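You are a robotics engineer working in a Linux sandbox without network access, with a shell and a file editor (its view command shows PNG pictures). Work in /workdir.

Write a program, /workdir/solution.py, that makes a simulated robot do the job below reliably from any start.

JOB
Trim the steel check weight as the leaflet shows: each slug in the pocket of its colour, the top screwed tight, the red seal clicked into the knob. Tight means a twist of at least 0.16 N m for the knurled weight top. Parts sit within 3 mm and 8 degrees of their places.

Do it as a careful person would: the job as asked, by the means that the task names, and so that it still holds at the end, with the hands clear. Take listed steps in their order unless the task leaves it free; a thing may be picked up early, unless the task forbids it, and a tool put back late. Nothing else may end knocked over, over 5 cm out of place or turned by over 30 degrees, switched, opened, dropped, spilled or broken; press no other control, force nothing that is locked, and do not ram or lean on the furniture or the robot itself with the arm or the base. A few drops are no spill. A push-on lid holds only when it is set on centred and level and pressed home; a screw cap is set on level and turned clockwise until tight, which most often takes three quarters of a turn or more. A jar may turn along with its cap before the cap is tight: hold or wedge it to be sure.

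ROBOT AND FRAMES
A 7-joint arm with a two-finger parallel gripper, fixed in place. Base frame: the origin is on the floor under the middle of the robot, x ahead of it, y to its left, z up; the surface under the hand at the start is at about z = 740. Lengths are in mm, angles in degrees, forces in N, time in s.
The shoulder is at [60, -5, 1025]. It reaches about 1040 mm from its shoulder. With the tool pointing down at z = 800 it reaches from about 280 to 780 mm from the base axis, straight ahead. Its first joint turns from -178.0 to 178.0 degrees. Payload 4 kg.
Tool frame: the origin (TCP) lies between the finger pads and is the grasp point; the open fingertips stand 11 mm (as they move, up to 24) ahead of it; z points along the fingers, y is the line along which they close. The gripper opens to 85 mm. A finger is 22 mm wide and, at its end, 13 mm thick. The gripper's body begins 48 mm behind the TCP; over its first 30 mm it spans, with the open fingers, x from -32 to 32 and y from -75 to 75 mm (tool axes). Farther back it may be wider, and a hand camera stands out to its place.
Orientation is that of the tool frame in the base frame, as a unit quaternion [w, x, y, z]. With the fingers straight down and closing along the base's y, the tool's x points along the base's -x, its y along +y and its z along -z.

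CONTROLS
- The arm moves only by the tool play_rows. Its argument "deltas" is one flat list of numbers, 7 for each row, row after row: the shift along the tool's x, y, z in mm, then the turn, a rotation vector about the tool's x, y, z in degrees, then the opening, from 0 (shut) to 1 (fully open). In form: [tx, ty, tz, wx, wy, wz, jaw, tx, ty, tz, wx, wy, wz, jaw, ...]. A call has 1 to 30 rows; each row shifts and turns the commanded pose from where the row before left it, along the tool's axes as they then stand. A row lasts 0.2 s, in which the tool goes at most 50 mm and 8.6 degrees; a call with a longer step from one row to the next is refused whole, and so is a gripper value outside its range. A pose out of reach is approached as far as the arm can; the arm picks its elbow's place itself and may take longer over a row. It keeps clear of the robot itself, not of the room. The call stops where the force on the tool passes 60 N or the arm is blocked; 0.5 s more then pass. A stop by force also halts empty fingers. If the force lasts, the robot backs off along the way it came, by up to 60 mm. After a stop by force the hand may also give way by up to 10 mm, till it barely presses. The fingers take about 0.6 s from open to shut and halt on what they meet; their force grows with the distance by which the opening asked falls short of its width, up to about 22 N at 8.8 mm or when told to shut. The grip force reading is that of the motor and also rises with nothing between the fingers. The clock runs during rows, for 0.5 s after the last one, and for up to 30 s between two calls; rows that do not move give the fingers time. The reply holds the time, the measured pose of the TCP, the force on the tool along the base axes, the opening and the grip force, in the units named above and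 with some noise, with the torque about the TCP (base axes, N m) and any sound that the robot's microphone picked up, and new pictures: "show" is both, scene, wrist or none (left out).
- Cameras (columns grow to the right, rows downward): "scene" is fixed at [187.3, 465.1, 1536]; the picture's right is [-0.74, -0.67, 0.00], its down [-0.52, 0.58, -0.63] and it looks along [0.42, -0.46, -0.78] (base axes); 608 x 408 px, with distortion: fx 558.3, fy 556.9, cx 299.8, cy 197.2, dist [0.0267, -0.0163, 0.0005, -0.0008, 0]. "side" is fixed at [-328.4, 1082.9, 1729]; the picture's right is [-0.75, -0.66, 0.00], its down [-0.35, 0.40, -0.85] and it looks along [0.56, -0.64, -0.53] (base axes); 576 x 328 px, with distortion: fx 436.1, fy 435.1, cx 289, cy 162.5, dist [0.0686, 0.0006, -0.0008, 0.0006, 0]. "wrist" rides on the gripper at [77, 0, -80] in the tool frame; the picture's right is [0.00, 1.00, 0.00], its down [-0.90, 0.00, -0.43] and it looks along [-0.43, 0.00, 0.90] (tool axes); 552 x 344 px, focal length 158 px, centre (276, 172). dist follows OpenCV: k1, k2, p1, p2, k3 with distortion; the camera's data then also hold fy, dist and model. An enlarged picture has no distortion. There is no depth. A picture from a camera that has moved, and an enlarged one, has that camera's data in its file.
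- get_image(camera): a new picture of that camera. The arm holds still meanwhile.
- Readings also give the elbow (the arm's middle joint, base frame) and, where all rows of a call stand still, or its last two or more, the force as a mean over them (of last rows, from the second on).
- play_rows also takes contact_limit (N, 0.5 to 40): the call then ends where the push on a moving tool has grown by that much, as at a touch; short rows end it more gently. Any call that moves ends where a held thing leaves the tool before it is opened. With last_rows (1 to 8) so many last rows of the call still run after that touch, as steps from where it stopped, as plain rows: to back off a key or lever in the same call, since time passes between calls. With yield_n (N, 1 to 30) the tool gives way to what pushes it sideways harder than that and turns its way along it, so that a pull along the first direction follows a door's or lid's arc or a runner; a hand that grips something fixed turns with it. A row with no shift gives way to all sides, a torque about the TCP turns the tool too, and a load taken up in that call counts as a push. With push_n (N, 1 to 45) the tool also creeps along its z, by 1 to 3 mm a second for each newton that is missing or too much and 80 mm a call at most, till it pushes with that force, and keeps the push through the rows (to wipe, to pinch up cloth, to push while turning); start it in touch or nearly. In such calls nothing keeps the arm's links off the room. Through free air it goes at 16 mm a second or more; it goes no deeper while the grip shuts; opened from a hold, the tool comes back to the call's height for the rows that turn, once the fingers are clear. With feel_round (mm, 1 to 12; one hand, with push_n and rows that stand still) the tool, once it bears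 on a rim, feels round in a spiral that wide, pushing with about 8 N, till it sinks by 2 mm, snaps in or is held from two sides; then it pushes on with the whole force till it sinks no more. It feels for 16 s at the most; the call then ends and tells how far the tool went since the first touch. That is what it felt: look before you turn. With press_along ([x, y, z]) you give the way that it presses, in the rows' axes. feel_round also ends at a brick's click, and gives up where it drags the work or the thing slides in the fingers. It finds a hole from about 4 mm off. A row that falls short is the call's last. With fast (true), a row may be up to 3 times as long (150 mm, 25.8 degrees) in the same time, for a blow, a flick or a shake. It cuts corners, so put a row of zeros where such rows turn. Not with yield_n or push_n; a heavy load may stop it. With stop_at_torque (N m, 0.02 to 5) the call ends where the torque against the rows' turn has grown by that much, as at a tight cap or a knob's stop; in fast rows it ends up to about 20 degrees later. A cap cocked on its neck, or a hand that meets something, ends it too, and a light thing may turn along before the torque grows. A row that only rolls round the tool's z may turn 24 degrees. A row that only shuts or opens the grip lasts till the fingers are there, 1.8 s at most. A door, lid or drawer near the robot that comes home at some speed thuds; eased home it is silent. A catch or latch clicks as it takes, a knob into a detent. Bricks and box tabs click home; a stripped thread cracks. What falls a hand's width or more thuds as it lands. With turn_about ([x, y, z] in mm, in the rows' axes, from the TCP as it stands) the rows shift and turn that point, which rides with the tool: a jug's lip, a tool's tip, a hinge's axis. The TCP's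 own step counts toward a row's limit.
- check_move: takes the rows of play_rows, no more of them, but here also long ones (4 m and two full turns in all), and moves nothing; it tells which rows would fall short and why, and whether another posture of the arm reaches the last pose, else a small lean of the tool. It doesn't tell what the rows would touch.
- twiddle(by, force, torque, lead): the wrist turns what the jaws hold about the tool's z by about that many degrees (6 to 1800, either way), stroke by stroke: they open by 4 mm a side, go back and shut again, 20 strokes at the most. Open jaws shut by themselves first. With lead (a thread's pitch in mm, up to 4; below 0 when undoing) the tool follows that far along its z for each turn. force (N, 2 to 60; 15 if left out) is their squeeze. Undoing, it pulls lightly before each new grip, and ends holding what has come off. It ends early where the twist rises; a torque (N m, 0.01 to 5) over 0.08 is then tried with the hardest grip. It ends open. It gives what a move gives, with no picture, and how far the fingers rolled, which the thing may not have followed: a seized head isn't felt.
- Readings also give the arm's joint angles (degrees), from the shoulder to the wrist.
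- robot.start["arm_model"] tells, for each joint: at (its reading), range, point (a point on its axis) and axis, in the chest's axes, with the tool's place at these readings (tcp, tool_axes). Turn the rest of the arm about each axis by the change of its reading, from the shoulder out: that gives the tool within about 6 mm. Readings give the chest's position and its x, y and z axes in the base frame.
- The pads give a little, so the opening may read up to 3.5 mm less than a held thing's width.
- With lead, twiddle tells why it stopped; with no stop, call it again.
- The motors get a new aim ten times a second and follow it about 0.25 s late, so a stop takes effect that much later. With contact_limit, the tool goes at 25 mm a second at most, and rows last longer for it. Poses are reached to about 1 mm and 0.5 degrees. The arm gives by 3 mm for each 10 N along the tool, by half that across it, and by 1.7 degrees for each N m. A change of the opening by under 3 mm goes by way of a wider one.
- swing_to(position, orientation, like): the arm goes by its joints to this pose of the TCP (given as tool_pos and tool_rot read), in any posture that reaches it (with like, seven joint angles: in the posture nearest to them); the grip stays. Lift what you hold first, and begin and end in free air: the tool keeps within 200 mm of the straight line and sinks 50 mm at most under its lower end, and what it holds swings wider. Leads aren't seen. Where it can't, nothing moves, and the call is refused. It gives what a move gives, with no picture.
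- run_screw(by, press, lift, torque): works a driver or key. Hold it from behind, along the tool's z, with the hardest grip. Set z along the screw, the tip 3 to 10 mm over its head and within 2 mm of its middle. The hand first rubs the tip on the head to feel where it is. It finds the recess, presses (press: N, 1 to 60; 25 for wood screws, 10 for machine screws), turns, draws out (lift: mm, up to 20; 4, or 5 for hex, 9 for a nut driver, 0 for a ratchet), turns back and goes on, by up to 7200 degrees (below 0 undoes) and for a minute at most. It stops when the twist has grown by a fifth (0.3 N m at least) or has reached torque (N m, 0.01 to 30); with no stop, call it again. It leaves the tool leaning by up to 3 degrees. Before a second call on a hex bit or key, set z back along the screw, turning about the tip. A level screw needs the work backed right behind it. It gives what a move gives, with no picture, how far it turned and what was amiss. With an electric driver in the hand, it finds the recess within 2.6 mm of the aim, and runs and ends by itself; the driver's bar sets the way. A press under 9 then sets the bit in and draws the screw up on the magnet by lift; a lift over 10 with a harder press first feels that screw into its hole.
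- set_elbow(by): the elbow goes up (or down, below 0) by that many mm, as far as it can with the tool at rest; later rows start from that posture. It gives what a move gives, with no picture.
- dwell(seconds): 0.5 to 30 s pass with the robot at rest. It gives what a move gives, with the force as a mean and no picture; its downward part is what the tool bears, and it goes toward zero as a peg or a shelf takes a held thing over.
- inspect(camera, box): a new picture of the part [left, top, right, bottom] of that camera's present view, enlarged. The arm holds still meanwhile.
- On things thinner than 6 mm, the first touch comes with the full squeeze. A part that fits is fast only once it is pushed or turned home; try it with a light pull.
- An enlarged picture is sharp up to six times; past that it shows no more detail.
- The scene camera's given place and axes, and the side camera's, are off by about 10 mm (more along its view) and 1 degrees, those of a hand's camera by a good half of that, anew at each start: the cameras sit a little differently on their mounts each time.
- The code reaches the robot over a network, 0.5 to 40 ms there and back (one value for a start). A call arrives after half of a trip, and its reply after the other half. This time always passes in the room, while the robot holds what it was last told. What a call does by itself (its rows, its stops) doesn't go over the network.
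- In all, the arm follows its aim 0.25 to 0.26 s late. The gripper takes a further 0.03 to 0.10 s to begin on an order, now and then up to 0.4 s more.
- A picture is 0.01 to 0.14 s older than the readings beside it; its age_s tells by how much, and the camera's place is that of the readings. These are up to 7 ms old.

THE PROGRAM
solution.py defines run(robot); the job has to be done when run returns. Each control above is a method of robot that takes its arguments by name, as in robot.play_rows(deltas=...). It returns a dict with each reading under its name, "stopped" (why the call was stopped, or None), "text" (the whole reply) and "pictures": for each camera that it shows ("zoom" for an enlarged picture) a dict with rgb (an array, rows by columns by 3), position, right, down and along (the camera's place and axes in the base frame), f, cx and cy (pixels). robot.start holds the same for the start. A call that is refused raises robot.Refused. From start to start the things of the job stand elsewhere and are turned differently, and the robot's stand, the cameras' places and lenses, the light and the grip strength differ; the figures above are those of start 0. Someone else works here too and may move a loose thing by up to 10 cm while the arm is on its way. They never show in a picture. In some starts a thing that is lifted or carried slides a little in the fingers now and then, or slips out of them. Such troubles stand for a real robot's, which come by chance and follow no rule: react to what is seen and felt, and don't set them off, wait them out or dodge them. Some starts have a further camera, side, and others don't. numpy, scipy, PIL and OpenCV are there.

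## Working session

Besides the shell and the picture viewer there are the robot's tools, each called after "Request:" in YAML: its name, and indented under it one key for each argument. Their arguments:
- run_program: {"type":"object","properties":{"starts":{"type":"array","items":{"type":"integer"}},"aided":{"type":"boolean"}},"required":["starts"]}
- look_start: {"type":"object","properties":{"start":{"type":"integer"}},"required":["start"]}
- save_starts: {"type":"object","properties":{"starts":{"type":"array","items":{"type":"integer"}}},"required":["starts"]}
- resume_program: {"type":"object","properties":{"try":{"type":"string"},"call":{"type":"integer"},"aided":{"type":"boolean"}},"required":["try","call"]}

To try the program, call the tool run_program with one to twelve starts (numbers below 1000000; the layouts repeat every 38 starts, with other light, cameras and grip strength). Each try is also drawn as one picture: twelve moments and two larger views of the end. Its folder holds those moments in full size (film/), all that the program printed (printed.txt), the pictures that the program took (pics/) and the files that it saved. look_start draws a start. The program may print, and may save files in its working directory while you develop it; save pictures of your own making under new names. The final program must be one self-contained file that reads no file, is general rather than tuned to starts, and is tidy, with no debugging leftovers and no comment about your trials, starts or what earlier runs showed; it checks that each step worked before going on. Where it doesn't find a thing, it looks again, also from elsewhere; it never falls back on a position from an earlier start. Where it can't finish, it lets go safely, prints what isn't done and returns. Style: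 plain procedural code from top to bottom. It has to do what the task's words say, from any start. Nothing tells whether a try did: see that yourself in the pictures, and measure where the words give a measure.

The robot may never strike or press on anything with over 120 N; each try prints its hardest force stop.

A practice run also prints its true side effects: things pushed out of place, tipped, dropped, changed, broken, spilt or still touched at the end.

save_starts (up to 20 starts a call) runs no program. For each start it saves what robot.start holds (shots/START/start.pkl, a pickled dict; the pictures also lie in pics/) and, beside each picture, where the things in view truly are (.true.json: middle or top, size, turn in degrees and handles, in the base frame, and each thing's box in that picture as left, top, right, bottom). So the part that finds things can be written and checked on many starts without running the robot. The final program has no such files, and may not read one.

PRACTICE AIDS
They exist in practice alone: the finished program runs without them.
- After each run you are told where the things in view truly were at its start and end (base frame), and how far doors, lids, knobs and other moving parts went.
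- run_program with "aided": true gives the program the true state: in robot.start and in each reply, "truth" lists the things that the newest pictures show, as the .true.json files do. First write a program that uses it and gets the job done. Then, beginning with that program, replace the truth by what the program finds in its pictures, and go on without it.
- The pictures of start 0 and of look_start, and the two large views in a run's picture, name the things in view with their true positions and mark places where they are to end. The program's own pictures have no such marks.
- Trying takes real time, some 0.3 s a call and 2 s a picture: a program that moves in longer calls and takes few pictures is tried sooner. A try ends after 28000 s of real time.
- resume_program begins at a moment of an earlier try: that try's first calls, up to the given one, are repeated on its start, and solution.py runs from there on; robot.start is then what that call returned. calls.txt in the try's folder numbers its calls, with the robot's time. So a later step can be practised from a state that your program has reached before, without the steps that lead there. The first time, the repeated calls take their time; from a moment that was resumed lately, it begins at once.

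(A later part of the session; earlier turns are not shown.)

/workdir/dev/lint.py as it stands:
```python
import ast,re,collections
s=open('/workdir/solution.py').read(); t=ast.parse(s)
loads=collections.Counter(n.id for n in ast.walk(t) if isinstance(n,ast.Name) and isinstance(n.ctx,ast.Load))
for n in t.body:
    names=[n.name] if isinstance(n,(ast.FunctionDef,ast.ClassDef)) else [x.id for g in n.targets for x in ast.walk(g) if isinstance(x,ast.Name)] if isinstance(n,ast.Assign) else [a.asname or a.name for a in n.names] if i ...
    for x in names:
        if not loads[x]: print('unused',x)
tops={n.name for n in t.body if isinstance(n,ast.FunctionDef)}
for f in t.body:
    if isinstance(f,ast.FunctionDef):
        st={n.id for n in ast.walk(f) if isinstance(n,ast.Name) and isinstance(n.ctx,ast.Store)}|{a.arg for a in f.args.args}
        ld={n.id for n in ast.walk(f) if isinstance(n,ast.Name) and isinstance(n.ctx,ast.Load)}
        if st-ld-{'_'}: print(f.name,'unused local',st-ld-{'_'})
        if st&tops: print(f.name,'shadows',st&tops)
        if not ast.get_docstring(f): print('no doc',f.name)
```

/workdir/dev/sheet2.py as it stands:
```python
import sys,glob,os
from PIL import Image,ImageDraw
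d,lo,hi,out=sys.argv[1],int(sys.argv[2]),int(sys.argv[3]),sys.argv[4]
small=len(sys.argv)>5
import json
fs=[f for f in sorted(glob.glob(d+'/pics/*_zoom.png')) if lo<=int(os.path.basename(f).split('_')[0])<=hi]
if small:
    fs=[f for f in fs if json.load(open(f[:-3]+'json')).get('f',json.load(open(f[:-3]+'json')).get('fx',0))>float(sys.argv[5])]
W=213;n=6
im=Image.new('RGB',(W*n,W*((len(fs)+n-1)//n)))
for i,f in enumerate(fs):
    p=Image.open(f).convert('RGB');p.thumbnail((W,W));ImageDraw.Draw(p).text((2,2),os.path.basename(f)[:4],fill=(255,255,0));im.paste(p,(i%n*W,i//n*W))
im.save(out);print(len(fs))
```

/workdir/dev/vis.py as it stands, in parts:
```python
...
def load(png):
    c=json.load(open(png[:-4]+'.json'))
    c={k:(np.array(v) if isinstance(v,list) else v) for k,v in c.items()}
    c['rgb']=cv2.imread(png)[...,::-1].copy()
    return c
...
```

View /tmp/s1015.png

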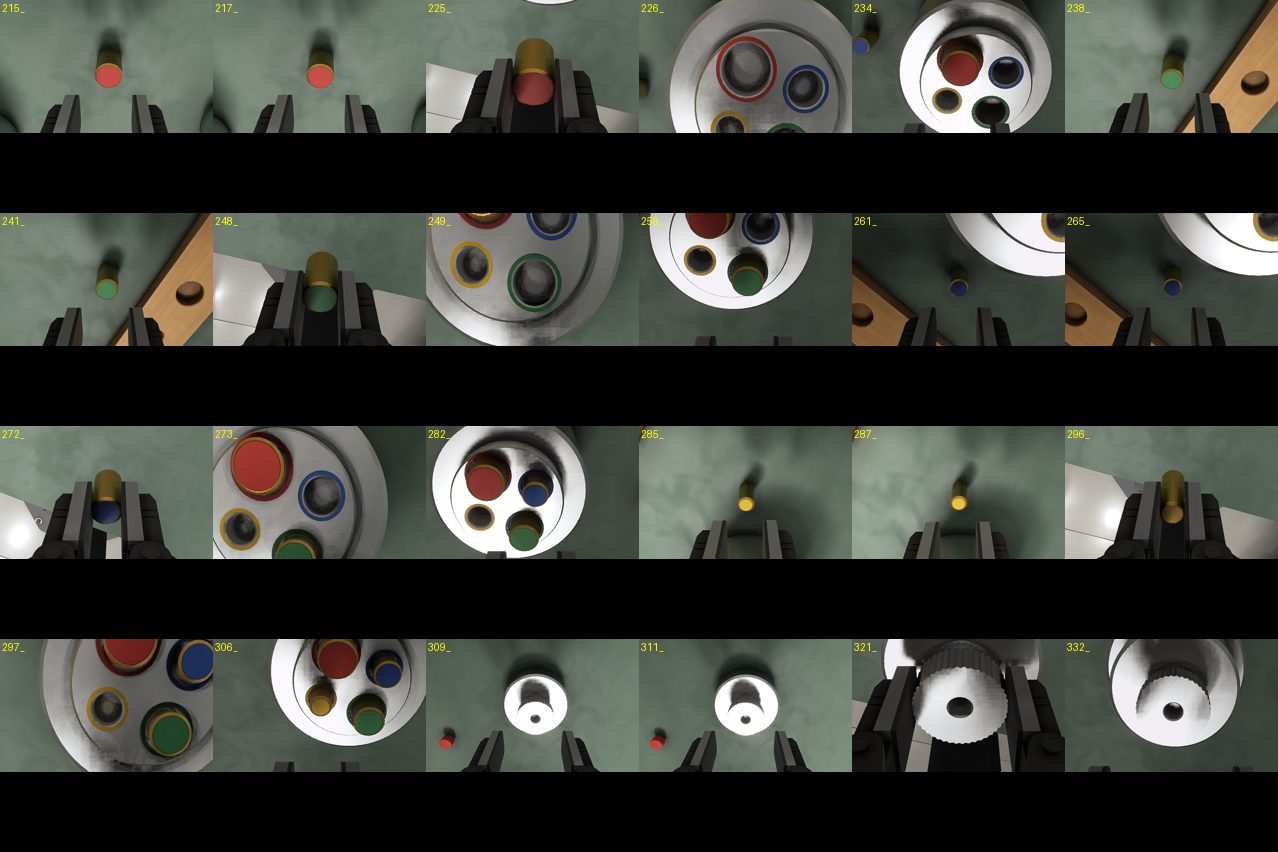

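```bash
cd /workdir && python3 dev/sheet2.py runs/042_start1022 85 400 /tmp/s1022.png 400
```

```text
99
```

View /tmp/s1022.png

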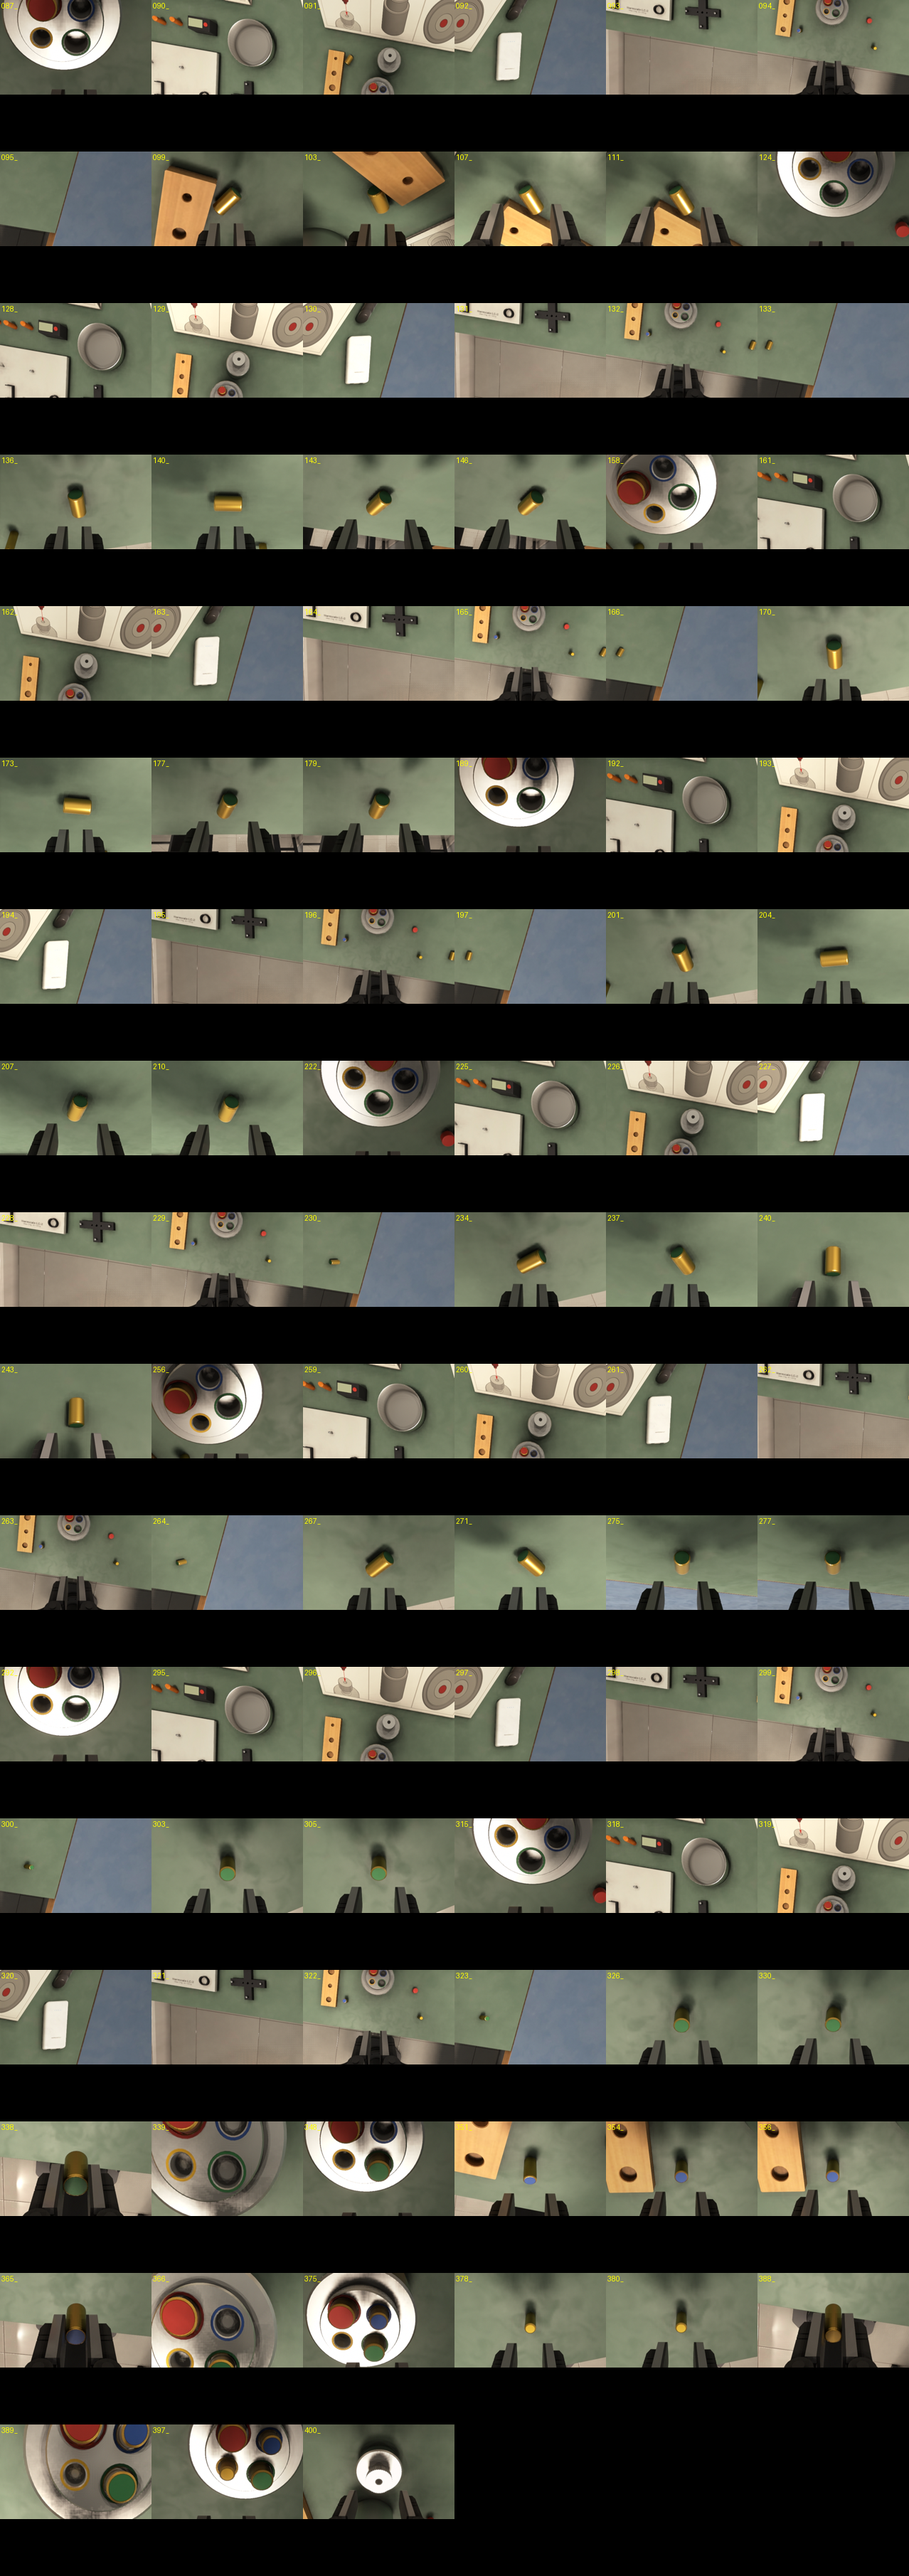

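Request:
run_program:
  starts: [1024,1025,1026,1027,1028,1029,1030,1031,1032,1033,1034,1035]
  aided: false

```text
start 1024: the program ran to its end; ended at 392 s after 290 calls; force stops 0; side effects: none; picture: runs/043_start1024/film.png
truly, at the start (base frame, mm): red tipped slug middle [109.0, -574.0, 754.0], turned 64.0 degrees; blue tipped slug middle [448.0, -579.0, 754.0], turned -84.0 degrees; green tipped slug middle [277.0, -581.0, 754.0], turned -117.0 degrees; yellow tipped slug middle [123.0, -507.0, 754.0], turned -75.0 degrees; knurled weight top middle [38.0, -672.0, 768.0], turned 48.0 degrees; red seal middle [158.0, -742.0, 748.0], turned -76.0 degrees
truly, at the end (base frame, mm): red tipped slug middle [202.0, -648.0, 834.0], turned 45.0 degrees; blue tipped slug middle [177.0, -648.0, 834.0], turned -107.0 degrees; green tipped slug middle [177.0, -622.0, 834.0], turned 163.0 degrees; yellow tipped slug middle [203.0, -623.0, 834.0], turned -67.0 degrees; knurled weight top middle [190.0, -635.0, 852.0], turned 59.0 degrees; red seal middle [190.0, -635.0, 882.0], turned -50.0 degrees; check weight body middle [190.0, -635.0, 788.0], turned 180.0 degrees; slug holder middle [340.0, -645.0, 747.0], turned -180.0 degrees; check weight leaflet middle [190.0, -901.0, 873.0], turned 177.0 degrees
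The top was screwed on by 3.0 turns, to 0.44 N m.
Done: the slugs are in their pockets, the top is tight and the seal has clicked in.

start 1025: the program ran to its end; ended at 424 s after 336 calls; force stops 0; side effects: none; picture: runs/043_start1025/film.png
truly, at the start (base frame, mm): red tipped slug middle [620.0, -312.0, 754.0], turned -4.0 degrees; blue tipped slug middle [436.0, -176.0, 754.0], turned 97.0 degrees; green tipped slug middle [553.0, -342.0, 754.0], turned -113.0 degrees; yellow tipped slug middle [386.0, -301.0, 754.0], turned -12.0 degrees; knurled weight top middle [431.0, -383.0, 768.0], turned 133.0 degrees; red seal middle [479.0, -146.0, 748.0], turned 14.0 degrees; power bank middle [371.0, -654.0, 748.0], turned -123.0 degrees
truly, at the end (base frame, mm): red tipped slug middle [496.0, -279.0, 834.0], turned -22.0 degrees; blue tipped slug middle [477.0, -297.0, 834.0], turned 93.0 degrees; green tipped slug middle [460.0, -279.0, 834.0], turned -118.0 degrees; yellow tipped slug middle [478.0, -262.0, 834.0], turned 16.0 degrees; knurled weight top middle [477.0, -279.0, 852.0], turned -173.0 degrees; red seal middle [477.0, -279.0, 882.0], turned -22.0 degrees; check weight body middle [477.0, -279.0, 788.0], turned -135.0 degrees; slug holder middle [590.0, -180.0, 747.0], turned -135.0 degrees; check weight leaflet middle [632.0, -506.0, 873.0], turned -137.0 degrees
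Trying the top again: the top has left the fingers
The top was screwed on by 3.0 turns, to 0.49 N m.
Done: the slugs are in their pockets, the top is tight and the seal has clicked in.

start 1026: the program ran to its end; ended at 374 s after 286 calls; force stops 0; side effects: none; picture: runs/043_start1026/film.png
truly, at the start (base frame, mm): red tipped slug middle [510.0, 212.0, 754.0], turned 158.0 degrees; blue tipped slug middle [606.0, 30.0, 754.0], turned 55.0 degrees; green tipped slug middle [699.0, 99.0, 754.0], turned -95.0 degrees; yellow tipped slug middle [663.0, 187.0, 754.0], turned 7.0 degrees; knurled weight top middle [559.0, -54.0, 768.0], turned -49.0 degrees; red seal middle [461.0, 236.0, 748.0], turned 119.0 degrees; slug holder middle [595.0, 290.0, 747.0], turned -90.0 degrees; check weight body middle [585.0, 140.0, 788.0], turned -90.0 degrees; pan carrier middle [525.0, 505.0, 748.0], turned -85.0 degrees
truly, at the end (base frame, mm): red tipped slug middle [598.0, 153.0, 834.0], turned -172.0 degrees; blue tipped slug middle [598.0, 127.0, 834.0], turned 93.0 degrees; green tipped slug middle [572.0, 127.0, 834.0], turned -97.0 degrees; yellow tipped slug middle [572.0, 153.0, 834.0], turned -38.0 degrees; knurled weight top middle [585.0, 140.0, 852.0], turned -34.0 degrees; red seal middle [585.0, 140.0, 882.0], turned 103.0 degrees; check weight body middle [585.0, 140.0, 788.0], turned -90.0 degrees; slug holder middle [595.0, 290.0, 747.0], turned -90.0 degrees; check weight leaflet middle [870.0, 97.0, 873.0], turned -91.0 degrees
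The top was screwed on by 3.0 turns, to 0.31 N m.
Done: the slugs are in their pockets, the top is tight and the seal has clicked in.

start 1027: the program ran to its end; ended at 372 s after 288 calls; force stops 0; side effects: none; picture: runs/043_start1027/film.png
truly, at the start (base frame, mm): red tipped slug middle [489.0, 151.0, 754.0], turned -69.0 degrees; blue tipped slug middle [669.0, 212.0, 754.0], turned -142.0 degrees; green tipped slug middle [538.0, 211.0, 754.0], turned 73.0 degrees; yellow tipped slug middle [459.0, 214.0, 754.0], turned 75.0 degrees; knurled weight top middle [638.0, -15.0, 768.0], turned -105.0 degrees; red seal middle [481.0, 25.0, 748.0], turned 70.0 degrees; check weight body middle [585.0, 140.0, 788.0], turned -90.0 degrees; slug holder middle [595.0, 290.0, 747.0], turned -90.0 degrees
truly, at the end (base frame, mm): red tipped slug middle [597.0, 152.0, 834.0], turned -68.0 degrees; blue tipped slug middle [597.0, 127.0, 834.0], turned -139.0 degrees; green tipped slug middle [572.0, 127.0, 834.0], turned 116.0 degrees; yellow tipped slug middle [573.0, 153.0, 834.0], turned 61.0 degrees; knurled weight top middle [585.0, 140.0, 852.0], turned -91.0 degrees; red seal middle [585.0, 140.0, 883.0], turned 85.0 degrees; check weight body middle [585.0, 140.0, 788.0], turned -90.0 degrees; check weight leaflet middle [832.0, 131.0, 873.0], turned -91.0 degrees; slug holder middle [595.0, 290.0, 747.0], turned -90.0 degrees
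The top was screwed on by 3.0 turns, to 0.36 N m.
Done: the slugs are in their pockets, the top is tight and the seal has clicked in.

start 1028: the program ran to its end; ended at 434 s after 331 calls; force stops 0; side effects: none; picture: runs/043_start1028/film.png
truly, at the start (base frame, mm): red tipped slug middle [596.0, 137.0, 754.0], turned 78.0 degrees; blue tipped slug middle [736.0, 273.0, 754.0], turned -131.0 degrees; green tipped slug middle [547.0, 301.0, 754.0], turned -58.0 degrees; yellow tipped slug middle [608.0, 372.0, 754.0], turned -1.0 degrees; knurled weight top middle [736.0, -21.0, 768.0], turned 55.0 degrees; red seal middle [770.0, 412.0, 748.0], turned 70.0 degrees; check weight body middle [685.0, 190.0, 788.0], turned -90.0 degrees
truly, at the end (base frame, mm): red tipped slug middle [697.0, 203.0, 834.0], turned 80.0 degrees; blue tipped slug middle [698.0, 178.0, 834.0], turned -154.0 degrees; green tipped slug middle [673.0, 177.0, 834.0], turned -72.0 degrees; yellow tipped slug middle [673.0, 202.0, 834.0], turned -9.0 degrees; knurled weight top middle [685.0, 190.0, 852.0], turned 72.0 degrees; red seal middle [685.0, 190.0, 882.0], turned 61.0 degrees; check weight body middle [685.0, 190.0, 788.0], turned -90.0 degrees; check weight leaflet middle [920.0, 138.0, 873.0], turned -90.0 degrees; slug holder middle [695.0, 340.0, 747.0], turned -90.0 degrees
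The top was screwed on by 3.0 turns, to 0.53 N m.
Done: the slugs are in their pockets, the top is tight and the seal has clicked in.

start 1029: the program ran to its end; ended at 580 s after 438 calls; force stops 0; side effects: none; picture: runs/043_start1029/film.png
truly, at the start (base frame, mm): red tipped slug middle [724.0, 43.0, 754.0], turned 155.0 degrees; blue tipped slug middle [867.0, 288.0, 754.0], turned -78.0 degrees; green tipped slug middle [552.0, 68.0, 754.0], turned 150.0 degrees; yellow tipped slug middle [690.0, 172.0, 754.0], turned -66.0 degrees; knurled weight top middle [675.0, -50.0, 768.0], turned -50.0 degrees; red seal middle [766.0, 70.0, 748.0], turned -46.0 degrees; check weight body middle [635.0, 90.0, 788.0], turned -90.0 degrees
truly, at the end (base frame, mm): red tipped slug middle [648.0, 102.0, 834.0], turned 164.0 degrees; blue tipped slug middle [648.0, 77.0, 834.0], turned 17.0 degrees; green tipped slug middle [622.0, 77.0, 834.0], turned 142.0 degrees; yellow tipped slug middle [622.0, 102.0, 834.0], turned -89.0 degrees; knurled weight top middle [635.0, 90.0, 852.0], turned -42.0 degrees; red seal middle [635.0, 90.0, 882.0], turned -54.0 degrees; check weight body middle [635.0, 90.0, 788.0], turned -90.0 degrees; slug holder middle [645.0, 240.0, 747.0], turned -90.0 degrees; check weight leaflet middle [904.0, 48.0, 873.0], turned -87.0 degrees
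The top was screwed on by 3.0 turns, to 0.41 N m.
Trying the seal again: the seal has left the fingers
Done: the slugs are in their pockets, the top is tight and the seal has clicked in.

start 1030: the program ran to its end; ended at 587 s after 438 calls; force stops 0; side effects: none; picture: runs/043_start1030/film.png
truly, at the start (base frame, mm): red tipped slug middle [647.0, 369.0, 754.0], turned 74.0 degrees; blue tipped slug middle [617.0, 245.0, 754.0], turned -47.0 degrees; green tipped slug middle [671.0, 226.0, 754.0], turned -34.0 degrees; yellow tipped slug middle [497.0, 110.0, 754.0], turned 111.0 degrees; knurled weight top middle [479.0, 174.0, 768.0], turned -175.0 degrees; red seal middle [575.0, 62.0, 748.0], turned 79.0 degrees; check weight body middle [585.0, 140.0, 788.0], turned -90.0 degrees; slug holder middle [595.0, 290.0, 747.0], turned -90.0 degrees
truly, at the end (base frame, mm): red tipped slug middle [598.0, 153.0, 834.0], turned 60.0 degrees; blue tipped slug middle [597.0, 127.0, 834.0], turned 82.0 degrees; green tipped slug middle [572.0, 127.0, 834.0], turned -36.0 degrees; yellow tipped slug middle [572.0, 153.0, 834.0], turned 113.0 degrees; knurled weight top middle [585.0, 140.0, 852.0], turned 170.0 degrees; red seal middle [585.0, 140.0, 882.0], turned 34.0 degrees; check weight body middle [585.0, 140.0, 788.0], turned -91.0 degrees; slug holder middle [595.0, 290.0, 747.0], turned -90.0 degrees; check weight leaflet middle [868.0, 146.0, 873.0], turned -91.0 degrees
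Trying the blue slug again: the blue slug has left the fingers
Trying the blue slug again: the blue slug has left the fingers
The top was screwed on by 3.0 turns, to 0.45 N m.
Done: the slugs are in their pockets, the top is tight and the seal has clicked in.

start 1031: the program ran to its end; ended at 352 s after 267 calls; force stops 0; side effects: none; picture: runs/043_start1031/film.png
truly, at the start (base frame, mm): red tipped slug middle [433.0, 529.0, 754.0], turned 105.0 degrees; blue tipped slug middle [592.0, 393.0, 754.0], turned 61.0 degrees; green tipped slug middle [317.0, 384.0, 754.0], turned -144.0 degrees; yellow tipped slug middle [470.0, 569.0, 754.0], turned 50.0 degrees; knurled weight top middle [590.0, 473.0, 768.0], turned 174.0 degrees; red seal middle [320.0, 466.0, 748.0], turned -17.0 degrees; round pan middle [55.0, 540.0, 753.0], turned 90.0 degrees; pan carrier middle [45.0, 375.0, 748.0], turned 5.0 degrees; slug holder middle [260.0, 445.0, 747.0], turned 0.0 degrees; display module middle [-102.0, 570.0, 751.0], turned 0.0 degrees; balance base middle [-180.0, 415.0, 768.0], turned 0.0 degrees; pan pad middle [-185.0, 571.0, 749.0], turned 0.0 degrees; check weight body middle [410.0, 435.0, 788.0], turned 0.0 degrees; pan pad middle [-235.0, 565.0, 749.0], turned 0.0 degrees; balance leaflet middle [-180.0, 754.0, 873.0], turned 0.0 degrees; check weight leaflet middle [391.0, 703.0, 873.0], turned -1.0 degrees
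truly, at the end (base frame, mm): red tipped slug middle [398.0, 448.0, 834.0], turned 98.0 degrees; blue tipped slug middle [423.0, 448.0, 834.0], turned 62.0 degrees; green tipped slug middle [423.0, 422.0, 834.0], turned -155.0 degrees; yellow tipped slug middle [397.0, 423.0, 834.0], turned 60.0 degrees; knurled weight top middle [410.0, 435.0, 852.0], turned 180.0 degrees; red seal middle [410.0, 435.0, 882.0], turned -102.0 degrees; check weight body middle [410.0, 435.0, 788.0], turned 0.0 degrees; slug holder middle [260.0, 445.0, 747.0], turned 0.0 degrees; check weight leaflet middle [391.0, 703.0, 873.0], turned -1.0 degrees
The top was screwed on by 3.0 turns, to 0.38 N m.
Done: the slugs are in their pockets, the top is tight and the seal has clicked in.

start 1032: the program ran to its end; ended at 405 s after 319 calls; force stops 0; side effects: none; picture: runs/043_start1032/film.png
truly, at the start (base frame, mm): red tipped slug middle [460.0, 117.0, 754.0], turned 161.0 degrees; blue tipped slug middle [564.0, 178.0, 754.0], turned 67.0 degrees; green tipped slug middle [512.0, 351.0, 754.0], turned -63.0 degrees; yellow tipped slug middle [640.0, 177.0, 754.0], turned 34.0 degrees; knurled weight top middle [564.0, -28.0, 768.0], turned 117.0 degrees; red seal middle [655.0, 81.0, 748.0], turned -77.0 degrees; check weight body middle [585.0, 90.0, 788.0], turned -90.0 degrees; slug holder middle [595.0, 240.0, 747.0], turned -90.0 degrees; pan carrier middle [525.0, 455.0, 748.0], turned -85.0 degrees
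truly, at the end (base frame, mm): red tipped slug middle [597.0, 102.0, 834.0], turned 156.0 degrees; blue tipped slug middle [597.0, 77.0, 834.0], turned -20.0 degrees; green tipped slug middle [573.0, 77.0, 834.0], turned -100.0 degrees; knurled weight top middle [585.0, 90.0, 852.0], turned 133.0 degrees; red seal middle [585.0, 90.0, 882.0], turned -52.0 degrees; check weight body middle [585.0, 90.0, 788.0], turned -90.0 degrees; slug holder middle [595.0, 240.0, 747.0], turned -90.0 degrees; check weight leaflet middle [850.0, 45.0, 873.0], turned -88.0 degrees
The top was screwed on by 3.0 turns, to 0.33 N m.
Done: the slugs are in their pockets, the top is tight and the seal has clicked in.

start 1033: the program ran to its end; ended at 416 s after 315 calls; force stops 0; side effects: none; picture: runs/043_start1033/film.png
truly, at the start (base frame, mm): red tipped slug middle [463.0, 199.0, 754.0], turned 165.0 degrees; blue tipped slug middle [560.0, 314.0, 754.0], turned -67.0 degrees; green tipped slug middle [653.0, 241.0, 754.0], turned -169.0 degrees; yellow tipped slug middle [642.0, 114.0, 754.0], turned -8.0 degrees; knurled weight top middle [649.0, -29.0, 768.0], turned -31.0 degrees; red seal middle [510.0, 397.0, 748.0], turned 81.0 degrees
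truly, at the end (base frame, mm): red tipped slug middle [527.0, 177.0, 834.0], turned -154.0 degrees; blue tipped slug middle [545.0, 159.0, 834.0], turned -82.0 degrees; green tipped slug middle [527.0, 142.0, 834.0], turned -162.0 degrees; knurled weight top middle [527.0, 159.0, 852.0], turned 2.0 degrees; red seal middle [527.0, 159.0, 882.0], turned 61.0 degrees; check weight body middle [527.0, 159.0, 788.0], turned -45.0 degrees; slug holder middle [428.0, 272.0, 747.0], turned -45.0 degrees; check weight leaflet middle [724.0, 365.0, 873.0], turned -46.0 degrees
Trying the top again: the fingers shut to 0 mm at the top
The top was screwed on by 3.0 turns, to 0.32 N m.
Done: the slugs are in their pockets, the top is tight and the seal has clicked in.

start 1034: the program ran to its end; ended at 386 s after 302 calls; force stops 0; side effects: none; picture: runs/043_start1034/film.png
truly, at the start (base frame, mm): red tipped slug middle [463.0, 212.0, 754.0], turned -140.0 degrees; blue tipped slug middle [517.0, 280.0, 754.0], turned -135.0 degrees; green tipped slug middle [697.0, 139.0, 754.0], turned 10.0 degrees; yellow tipped slug middle [713.0, 293.0, 754.0], turned 60.0 degrees; knurled weight top middle [564.0, -10.0, 768.0], turned 52.0 degrees; red seal middle [576.0, 98.0, 748.0], turned -24.0 degrees; check weight body middle [585.0, 190.0, 788.0], turned -90.0 degrees; slug holder middle [595.0, 340.0, 747.0], turned -90.0 degrees; pan carrier middle [525.0, 555.0, 748.0], turned -85.0 degrees
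truly, at the end (base frame, mm): red tipped slug middle [598.0, 203.0, 834.0], turned -150.0 degrees; blue tipped slug middle [598.0, 178.0, 834.0], turned -99.0 degrees; green tipped slug middle [572.0, 178.0, 834.0], turned 13.0 degrees; yellow tipped slug middle [572.0, 203.0, 834.0], turned 10.0 degrees; knurled weight top middle [585.0, 190.0, 852.0], turned 71.0 degrees; red seal middle [585.0, 190.0, 882.0], turned 70.0 degrees; check weight body middle [585.0, 190.0, 788.0], turned -90.0 degrees; slug holder middle [595.0, 340.0, 747.0], turned -90.0 degrees; check weight leaflet middle [869.0, 173.0, 873.0], turned -91.0 degrees
The top was screwed on by 3.0 turns, to 0.53 N m.
Done: the slugs are in their pockets, the top is tight and the seal has clicked in.

start 1035: the program ran to its end; ended at 487 s after 405 calls; force stops 0; side effects: none; picture: runs/043_start1035/film.png
truly, at the start (base frame, mm): red tipped slug middle [361.0, -267.0, 754.0], turned 134.0 degrees; blue tipped slug middle [698.0, -104.0, 754.0], turned 118.0 degrees; green tipped slug middle [591.0, -355.0, 754.0], turned -13.0 degrees; yellow tipped slug middle [377.0, -325.0, 754.0], turned 104.0 degrees; knurled weight top middle [425.0, -414.0, 768.0], turned -103.0 degrees; red seal middle [526.0, -197.0, 748.0], turned -161.0 degrees; red plug middle [-110.0, -414.0, 747.0], turned 45.0 degrees
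truly, at the end (base frame, mm): red tipped slug middle [531.0, -315.0, 834.0], turned 145.0 degrees; blue tipped slug middle [512.0, -332.0, 834.0], turned 99.0 degrees; green tipped slug middle [495.0, -314.0, 834.0], turned -19.0 degrees; yellow tipped slug middle [513.0, -297.0, 834.0], turned 117.0 degrees; knurled weight top middle [513.0, -315.0, 852.0], turned -62.0 degrees; red seal middle [513.0, -315.0, 882.0], turned -151.0 degrees; check weight body middle [513.0, -315.0, 788.0], turned -136.0 degrees; check weight leaflet middle [683.0, -507.0, 873.0], turned -136.0 degrees; slug holder middle [626.0, -216.0, 747.0], turned -135.0 degrees
Trying the top again: the top has left the fingers
The top was screwed on by 3.0 turns, to 0.40 N m.
Done: the slugs are in their pockets, the top is tight and the seal has clicked in.
```

Request:
run_program:
  starts: [1036,1037]
  aided: false

```text
start 1036: the program ran to its end; ended at 494 s after 369 calls; force stops 0; side effects: none; picture: runs/044_start1036/film.png
truly, at the start (base frame, mm): red tipped slug middle [688.0, 162.0, 754.0], turned -162.0 degrees; blue tipped slug middle [635.0, 394.0, 754.0], turned 36.0 degrees; green tipped slug middle [474.0, 173.0, 754.0], turned -121.0 degrees; yellow tipped slug middle [500.0, 400.0, 754.0], turned 110.0 degrees; knurled weight top middle [514.0, -34.0, 768.0], turned -2.0 degrees; red seal middle [459.0, 234.0, 748.0], turned -65.0 degrees; check weight body middle [585.0, 140.0, 788.0], turned -90.0 degrees; slug holder middle [595.0, 290.0, 747.0], turned -90.0 degrees; check weight leaflet middle [867.0, 124.0, 873.0], turned -88.0 degrees
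truly, at the end (base frame, mm): red tipped slug middle [598.0, 152.0, 834.0], turned -161.0 degrees; green tipped slug middle [572.0, 128.0, 834.0], turned -138.0 degrees; yellow tipped slug middle [572.0, 153.0, 834.0], turned -137.0 degrees; knurled weight top middle [585.0, 140.0, 852.0], turned 45.0 degrees; red seal middle [585.0, 140.0, 882.0], turned -81.0 degrees; check weight body middle [585.0, 140.0, 788.0], turned -90.0 degrees; slug holder middle [595.0, 290.0, 747.0], turned -90.0 degrees; check weight leaflet middle [867.0, 124.0, 873.0], turned -88.0 degrees
Trying the yellow slug again: the yellow slug has left the fingers
Trying the top again: the top has left the fingers
The top was screwed on by 3.0 turns, to 0.40 N m.
Done: the slugs are in their pockets, the top is tight and the seal has clicked in.

start 1037: the program ran to its end; ended at 596 s after 447 calls; force stops 0; side effects: none; picture: runs/044_start1037/film.png
truly, at the start (base frame, mm): red tipped slug middle [472.0, 397.0, 754.0], turned -73.0 degrees; blue tipped slug middle [661.0, 137.0, 754.0], turned -55.0 degrees; green tipped slug middle [527.0, 356.0, 754.0], turned 90.0 degrees; yellow tipped slug middle [536.0, 10.0, 754.0], turned -144.0 degrees; knurled weight top middle [520.0, -122.0, 768.0], turned -149.0 degrees; red seal middle [650.0, 188.0, 748.0], turned -142.0 degrees
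truly, at the end (base frame, mm): red tipped slug middle [547.0, 153.0, 834.0], turned -100.0 degrees; blue tipped slug middle [547.0, 128.0, 834.0], turned -67.0 degrees; green tipped slug middle [522.0, 127.0, 834.0], turned 61.0 degrees; yellow tipped slug middle [523.0, 153.0, 834.0], turned -125.0 degrees; knurled weight top middle [535.0, 140.0, 852.0], turned -118.0 degrees; red seal middle [535.0, 140.0, 883.0], turned -141.0 degrees; check weight body middle [535.0, 140.0, 788.0], turned -90.0 degrees; slug holder middle [545.0, 290.0, 747.0], turned -90.0 degrees; check weight leaflet middle [807.0, 112.0, 873.0], turned -92.0 degrees
Trying the green slug again: the green slug has left the fingers
Trying the green slug again: the green slug has left the fingers
Trying the green slug again: the green slug has left the fingers
The top was screwed on by 3.0 turns, to 0.44 N m.
Done: the slugs are in their pockets, the top is tight and the seal has clicked in.
```

```bash
cd /workdir && cat > dev/lastpics.py <<'E'
import sys,glob,os
from PIL import Image,ImageDraw
out=sys.argv[1]; W,H,n=213,134,6
rows=[]
for d in sys.argv[2:]:
    fs=sorted(glob.glob(d+'/pics/*_zoom.png'))[-18:]
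    rows+=[(d[-4:],f) for f in fs]
im=Image.new('RGB',(W*n,H*((len(rows)+n-1)//n)))
for i,(s,f) in enumerate(rows):
    p=Image.open(f).convert('RGB');p.thumbnail((W,H));ImageDraw.Draw(p).text((2,2),s+' '+os.path.basename(f)[:3],fill=(255,255,0));im.paste(p,(i%n*W,i//n*H))
im.save(out)
E
python3 dev/lastpics.py /tmp/l.png runs/043_start1032 runs/043_start1033; python3 dev/sheet2.py runs/043_start1033 130 240 /tmp/s1033.png 500
```

```text
9
```

View /tmp/l.png

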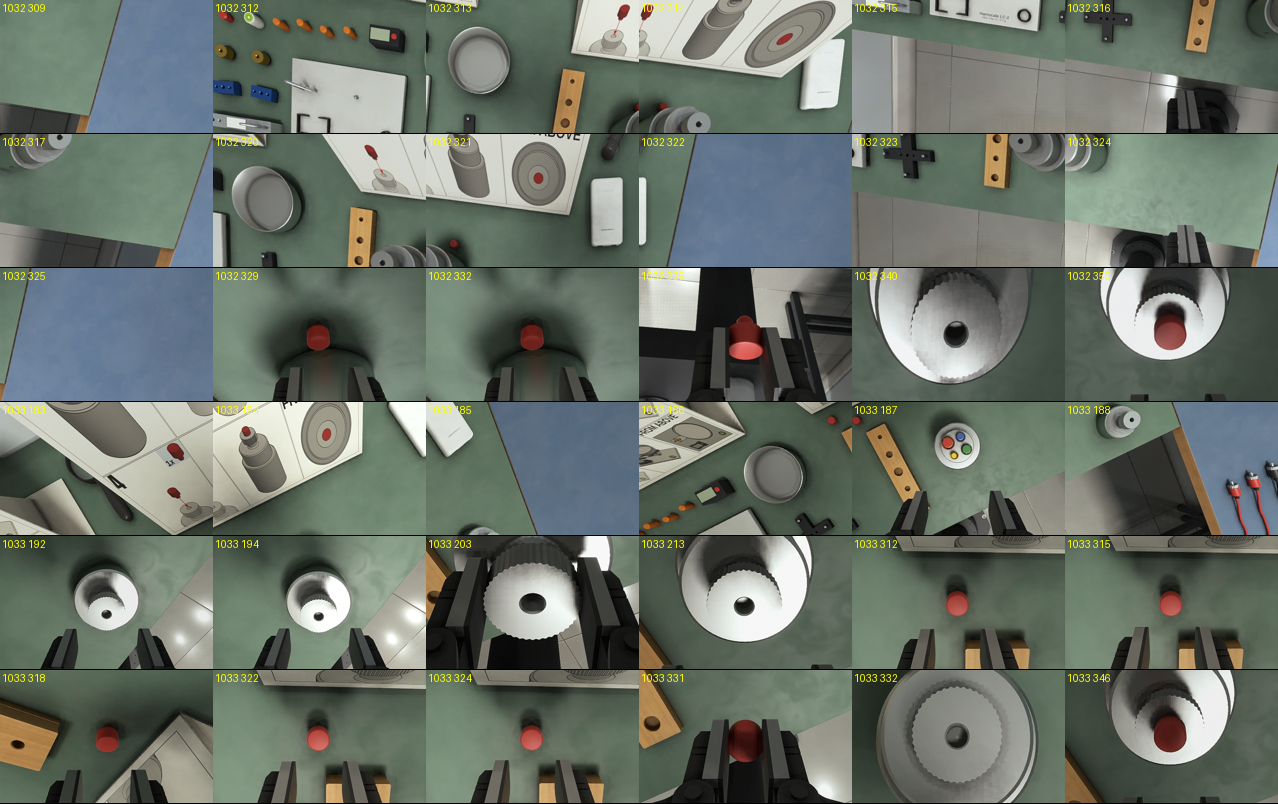

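```bash
cd /workdir && cat > dev/pockets.py <<'E'
import sys,glob,os,json,numpy as np
from PIL import Image,ImageDraw
out=sys.argv[1]; W,H,n=213,134,6
rows=[]
for spec in sys.argv[2:]:
    d,x,y=spec.split(',')
    body=np.array([float(x),float(y),848.])
    got=[]
    for f in sorted(glob.glob(d+'/pics/*_zoom.png')):
        j=json.load(open(f[:-3]+'json'))
        r=body-np.array(j['position']); a=np.array(j['along'])
        if np.linalg.norm(r)<230 and r@a/np.linalg.norm(r)>0.97: got.append(f)
    rows+=[(d[-4:],f) for f in got[-12:]]+[None]*(12-len(got[-12:]))
im=Image.new('RGB',(W*n,H*((len(rows)+n-1)//n)))
for i,r in enumerate(rows):
    if not r: continue
    s,f=r
    p=Image.open(f).convert('RGB');p.thumbnail((W,H));ImageDraw.Draw(p).text((2,2),s+' '+os.path.basename(f)[:3],fill=(255,255,0));im.paste(p,(i%n*W,i//n*H))
im.save(out)
E
python3 dev/pockets.py /tmp/p.png runs/043_start1032,585,90 runs/043_start1033,527,159 runs/044_start1036,585,140
grep -h "again\|Stopped\|screwed" runs/04[1-4]_start10*/printed.txt | sed 's/The top was screwed on by [0-9.]* turns, to //' | sort | uniq -c
echo; grep -l "left the fingers" runs/04[1-4]_start10*/printed.txt | wc -l; grep -h "left the fingers" runs/04[1-4]_start10*/printed.txt | wc -l; grep -l "^Done" runs/04[1-4]_start10*/printed.txt | wc -l; md5sum solution.py runs/044_start1037/solution.py; python3 dev/lint.py 2>&1 | tail -5
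```

```text
      2 0.31 N m.
      2 0.32 N m.
      1 0.33 N m.
      3 0.34 N m.
      1 0.35 N m.
      1 0.36 N m.
      4 0.37 N m.
      2 0.38 N m.
      4 0.40 N m.
      2 0.41 N m.
      2 0.43 N m.
      2 0.44 N m.
      1 0.45 N m.
      1 0.47 N m.
      1 0.48 N m.
      2 0.49 N m.
      1 0.50 N m.
      1 0.51 N m.
      2 0.52 N m.
      2 0.53 N m.
      1 0.54 N m.
      4 Trying the blue slug again: the blue slug has left the fingers
     15 Trying the green slug again: the green slug has left the fingers
      5 Trying the red slug again: the red slug has left the fingers
      1 Trying the seal again: the fingers shut to 0 mm at the seal
      1 Trying the seal again: the seal has left the fingers
      1 Trying the top again: the fingers shut to 0 mm at the top
      4 Trying the top again: the top has left the fingers
      1 Trying the yellow slug again: the yellow slug has left the fingers

15
30
38
4aa0b8db0595f71fa4ef0ea436f973f9  solution.py
4aa0b8db0595f71fa4ef0ea436f973f9  runs/044_start1037/solution.py
no doc tilt_of
no doc apart
no doc end_for_end
no doc surface
no doc still_loose
```

View /tmp/p.png

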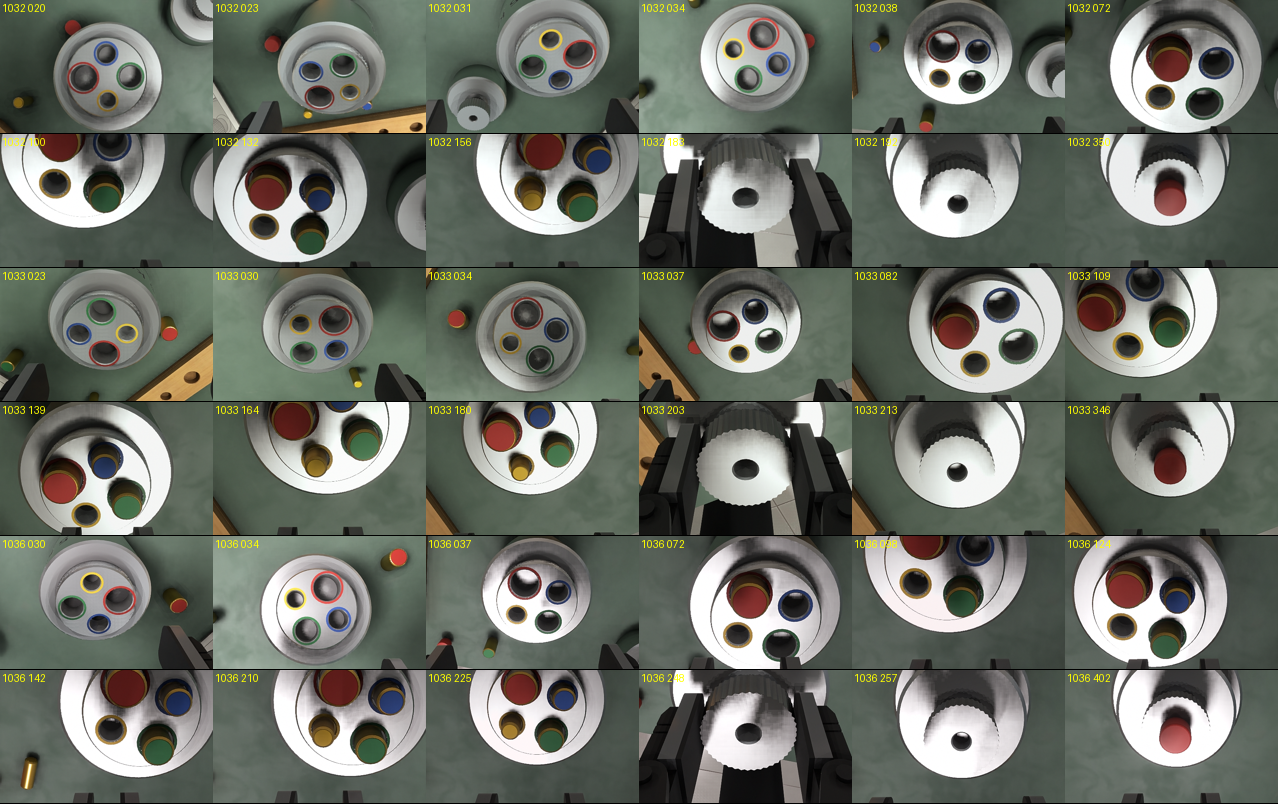

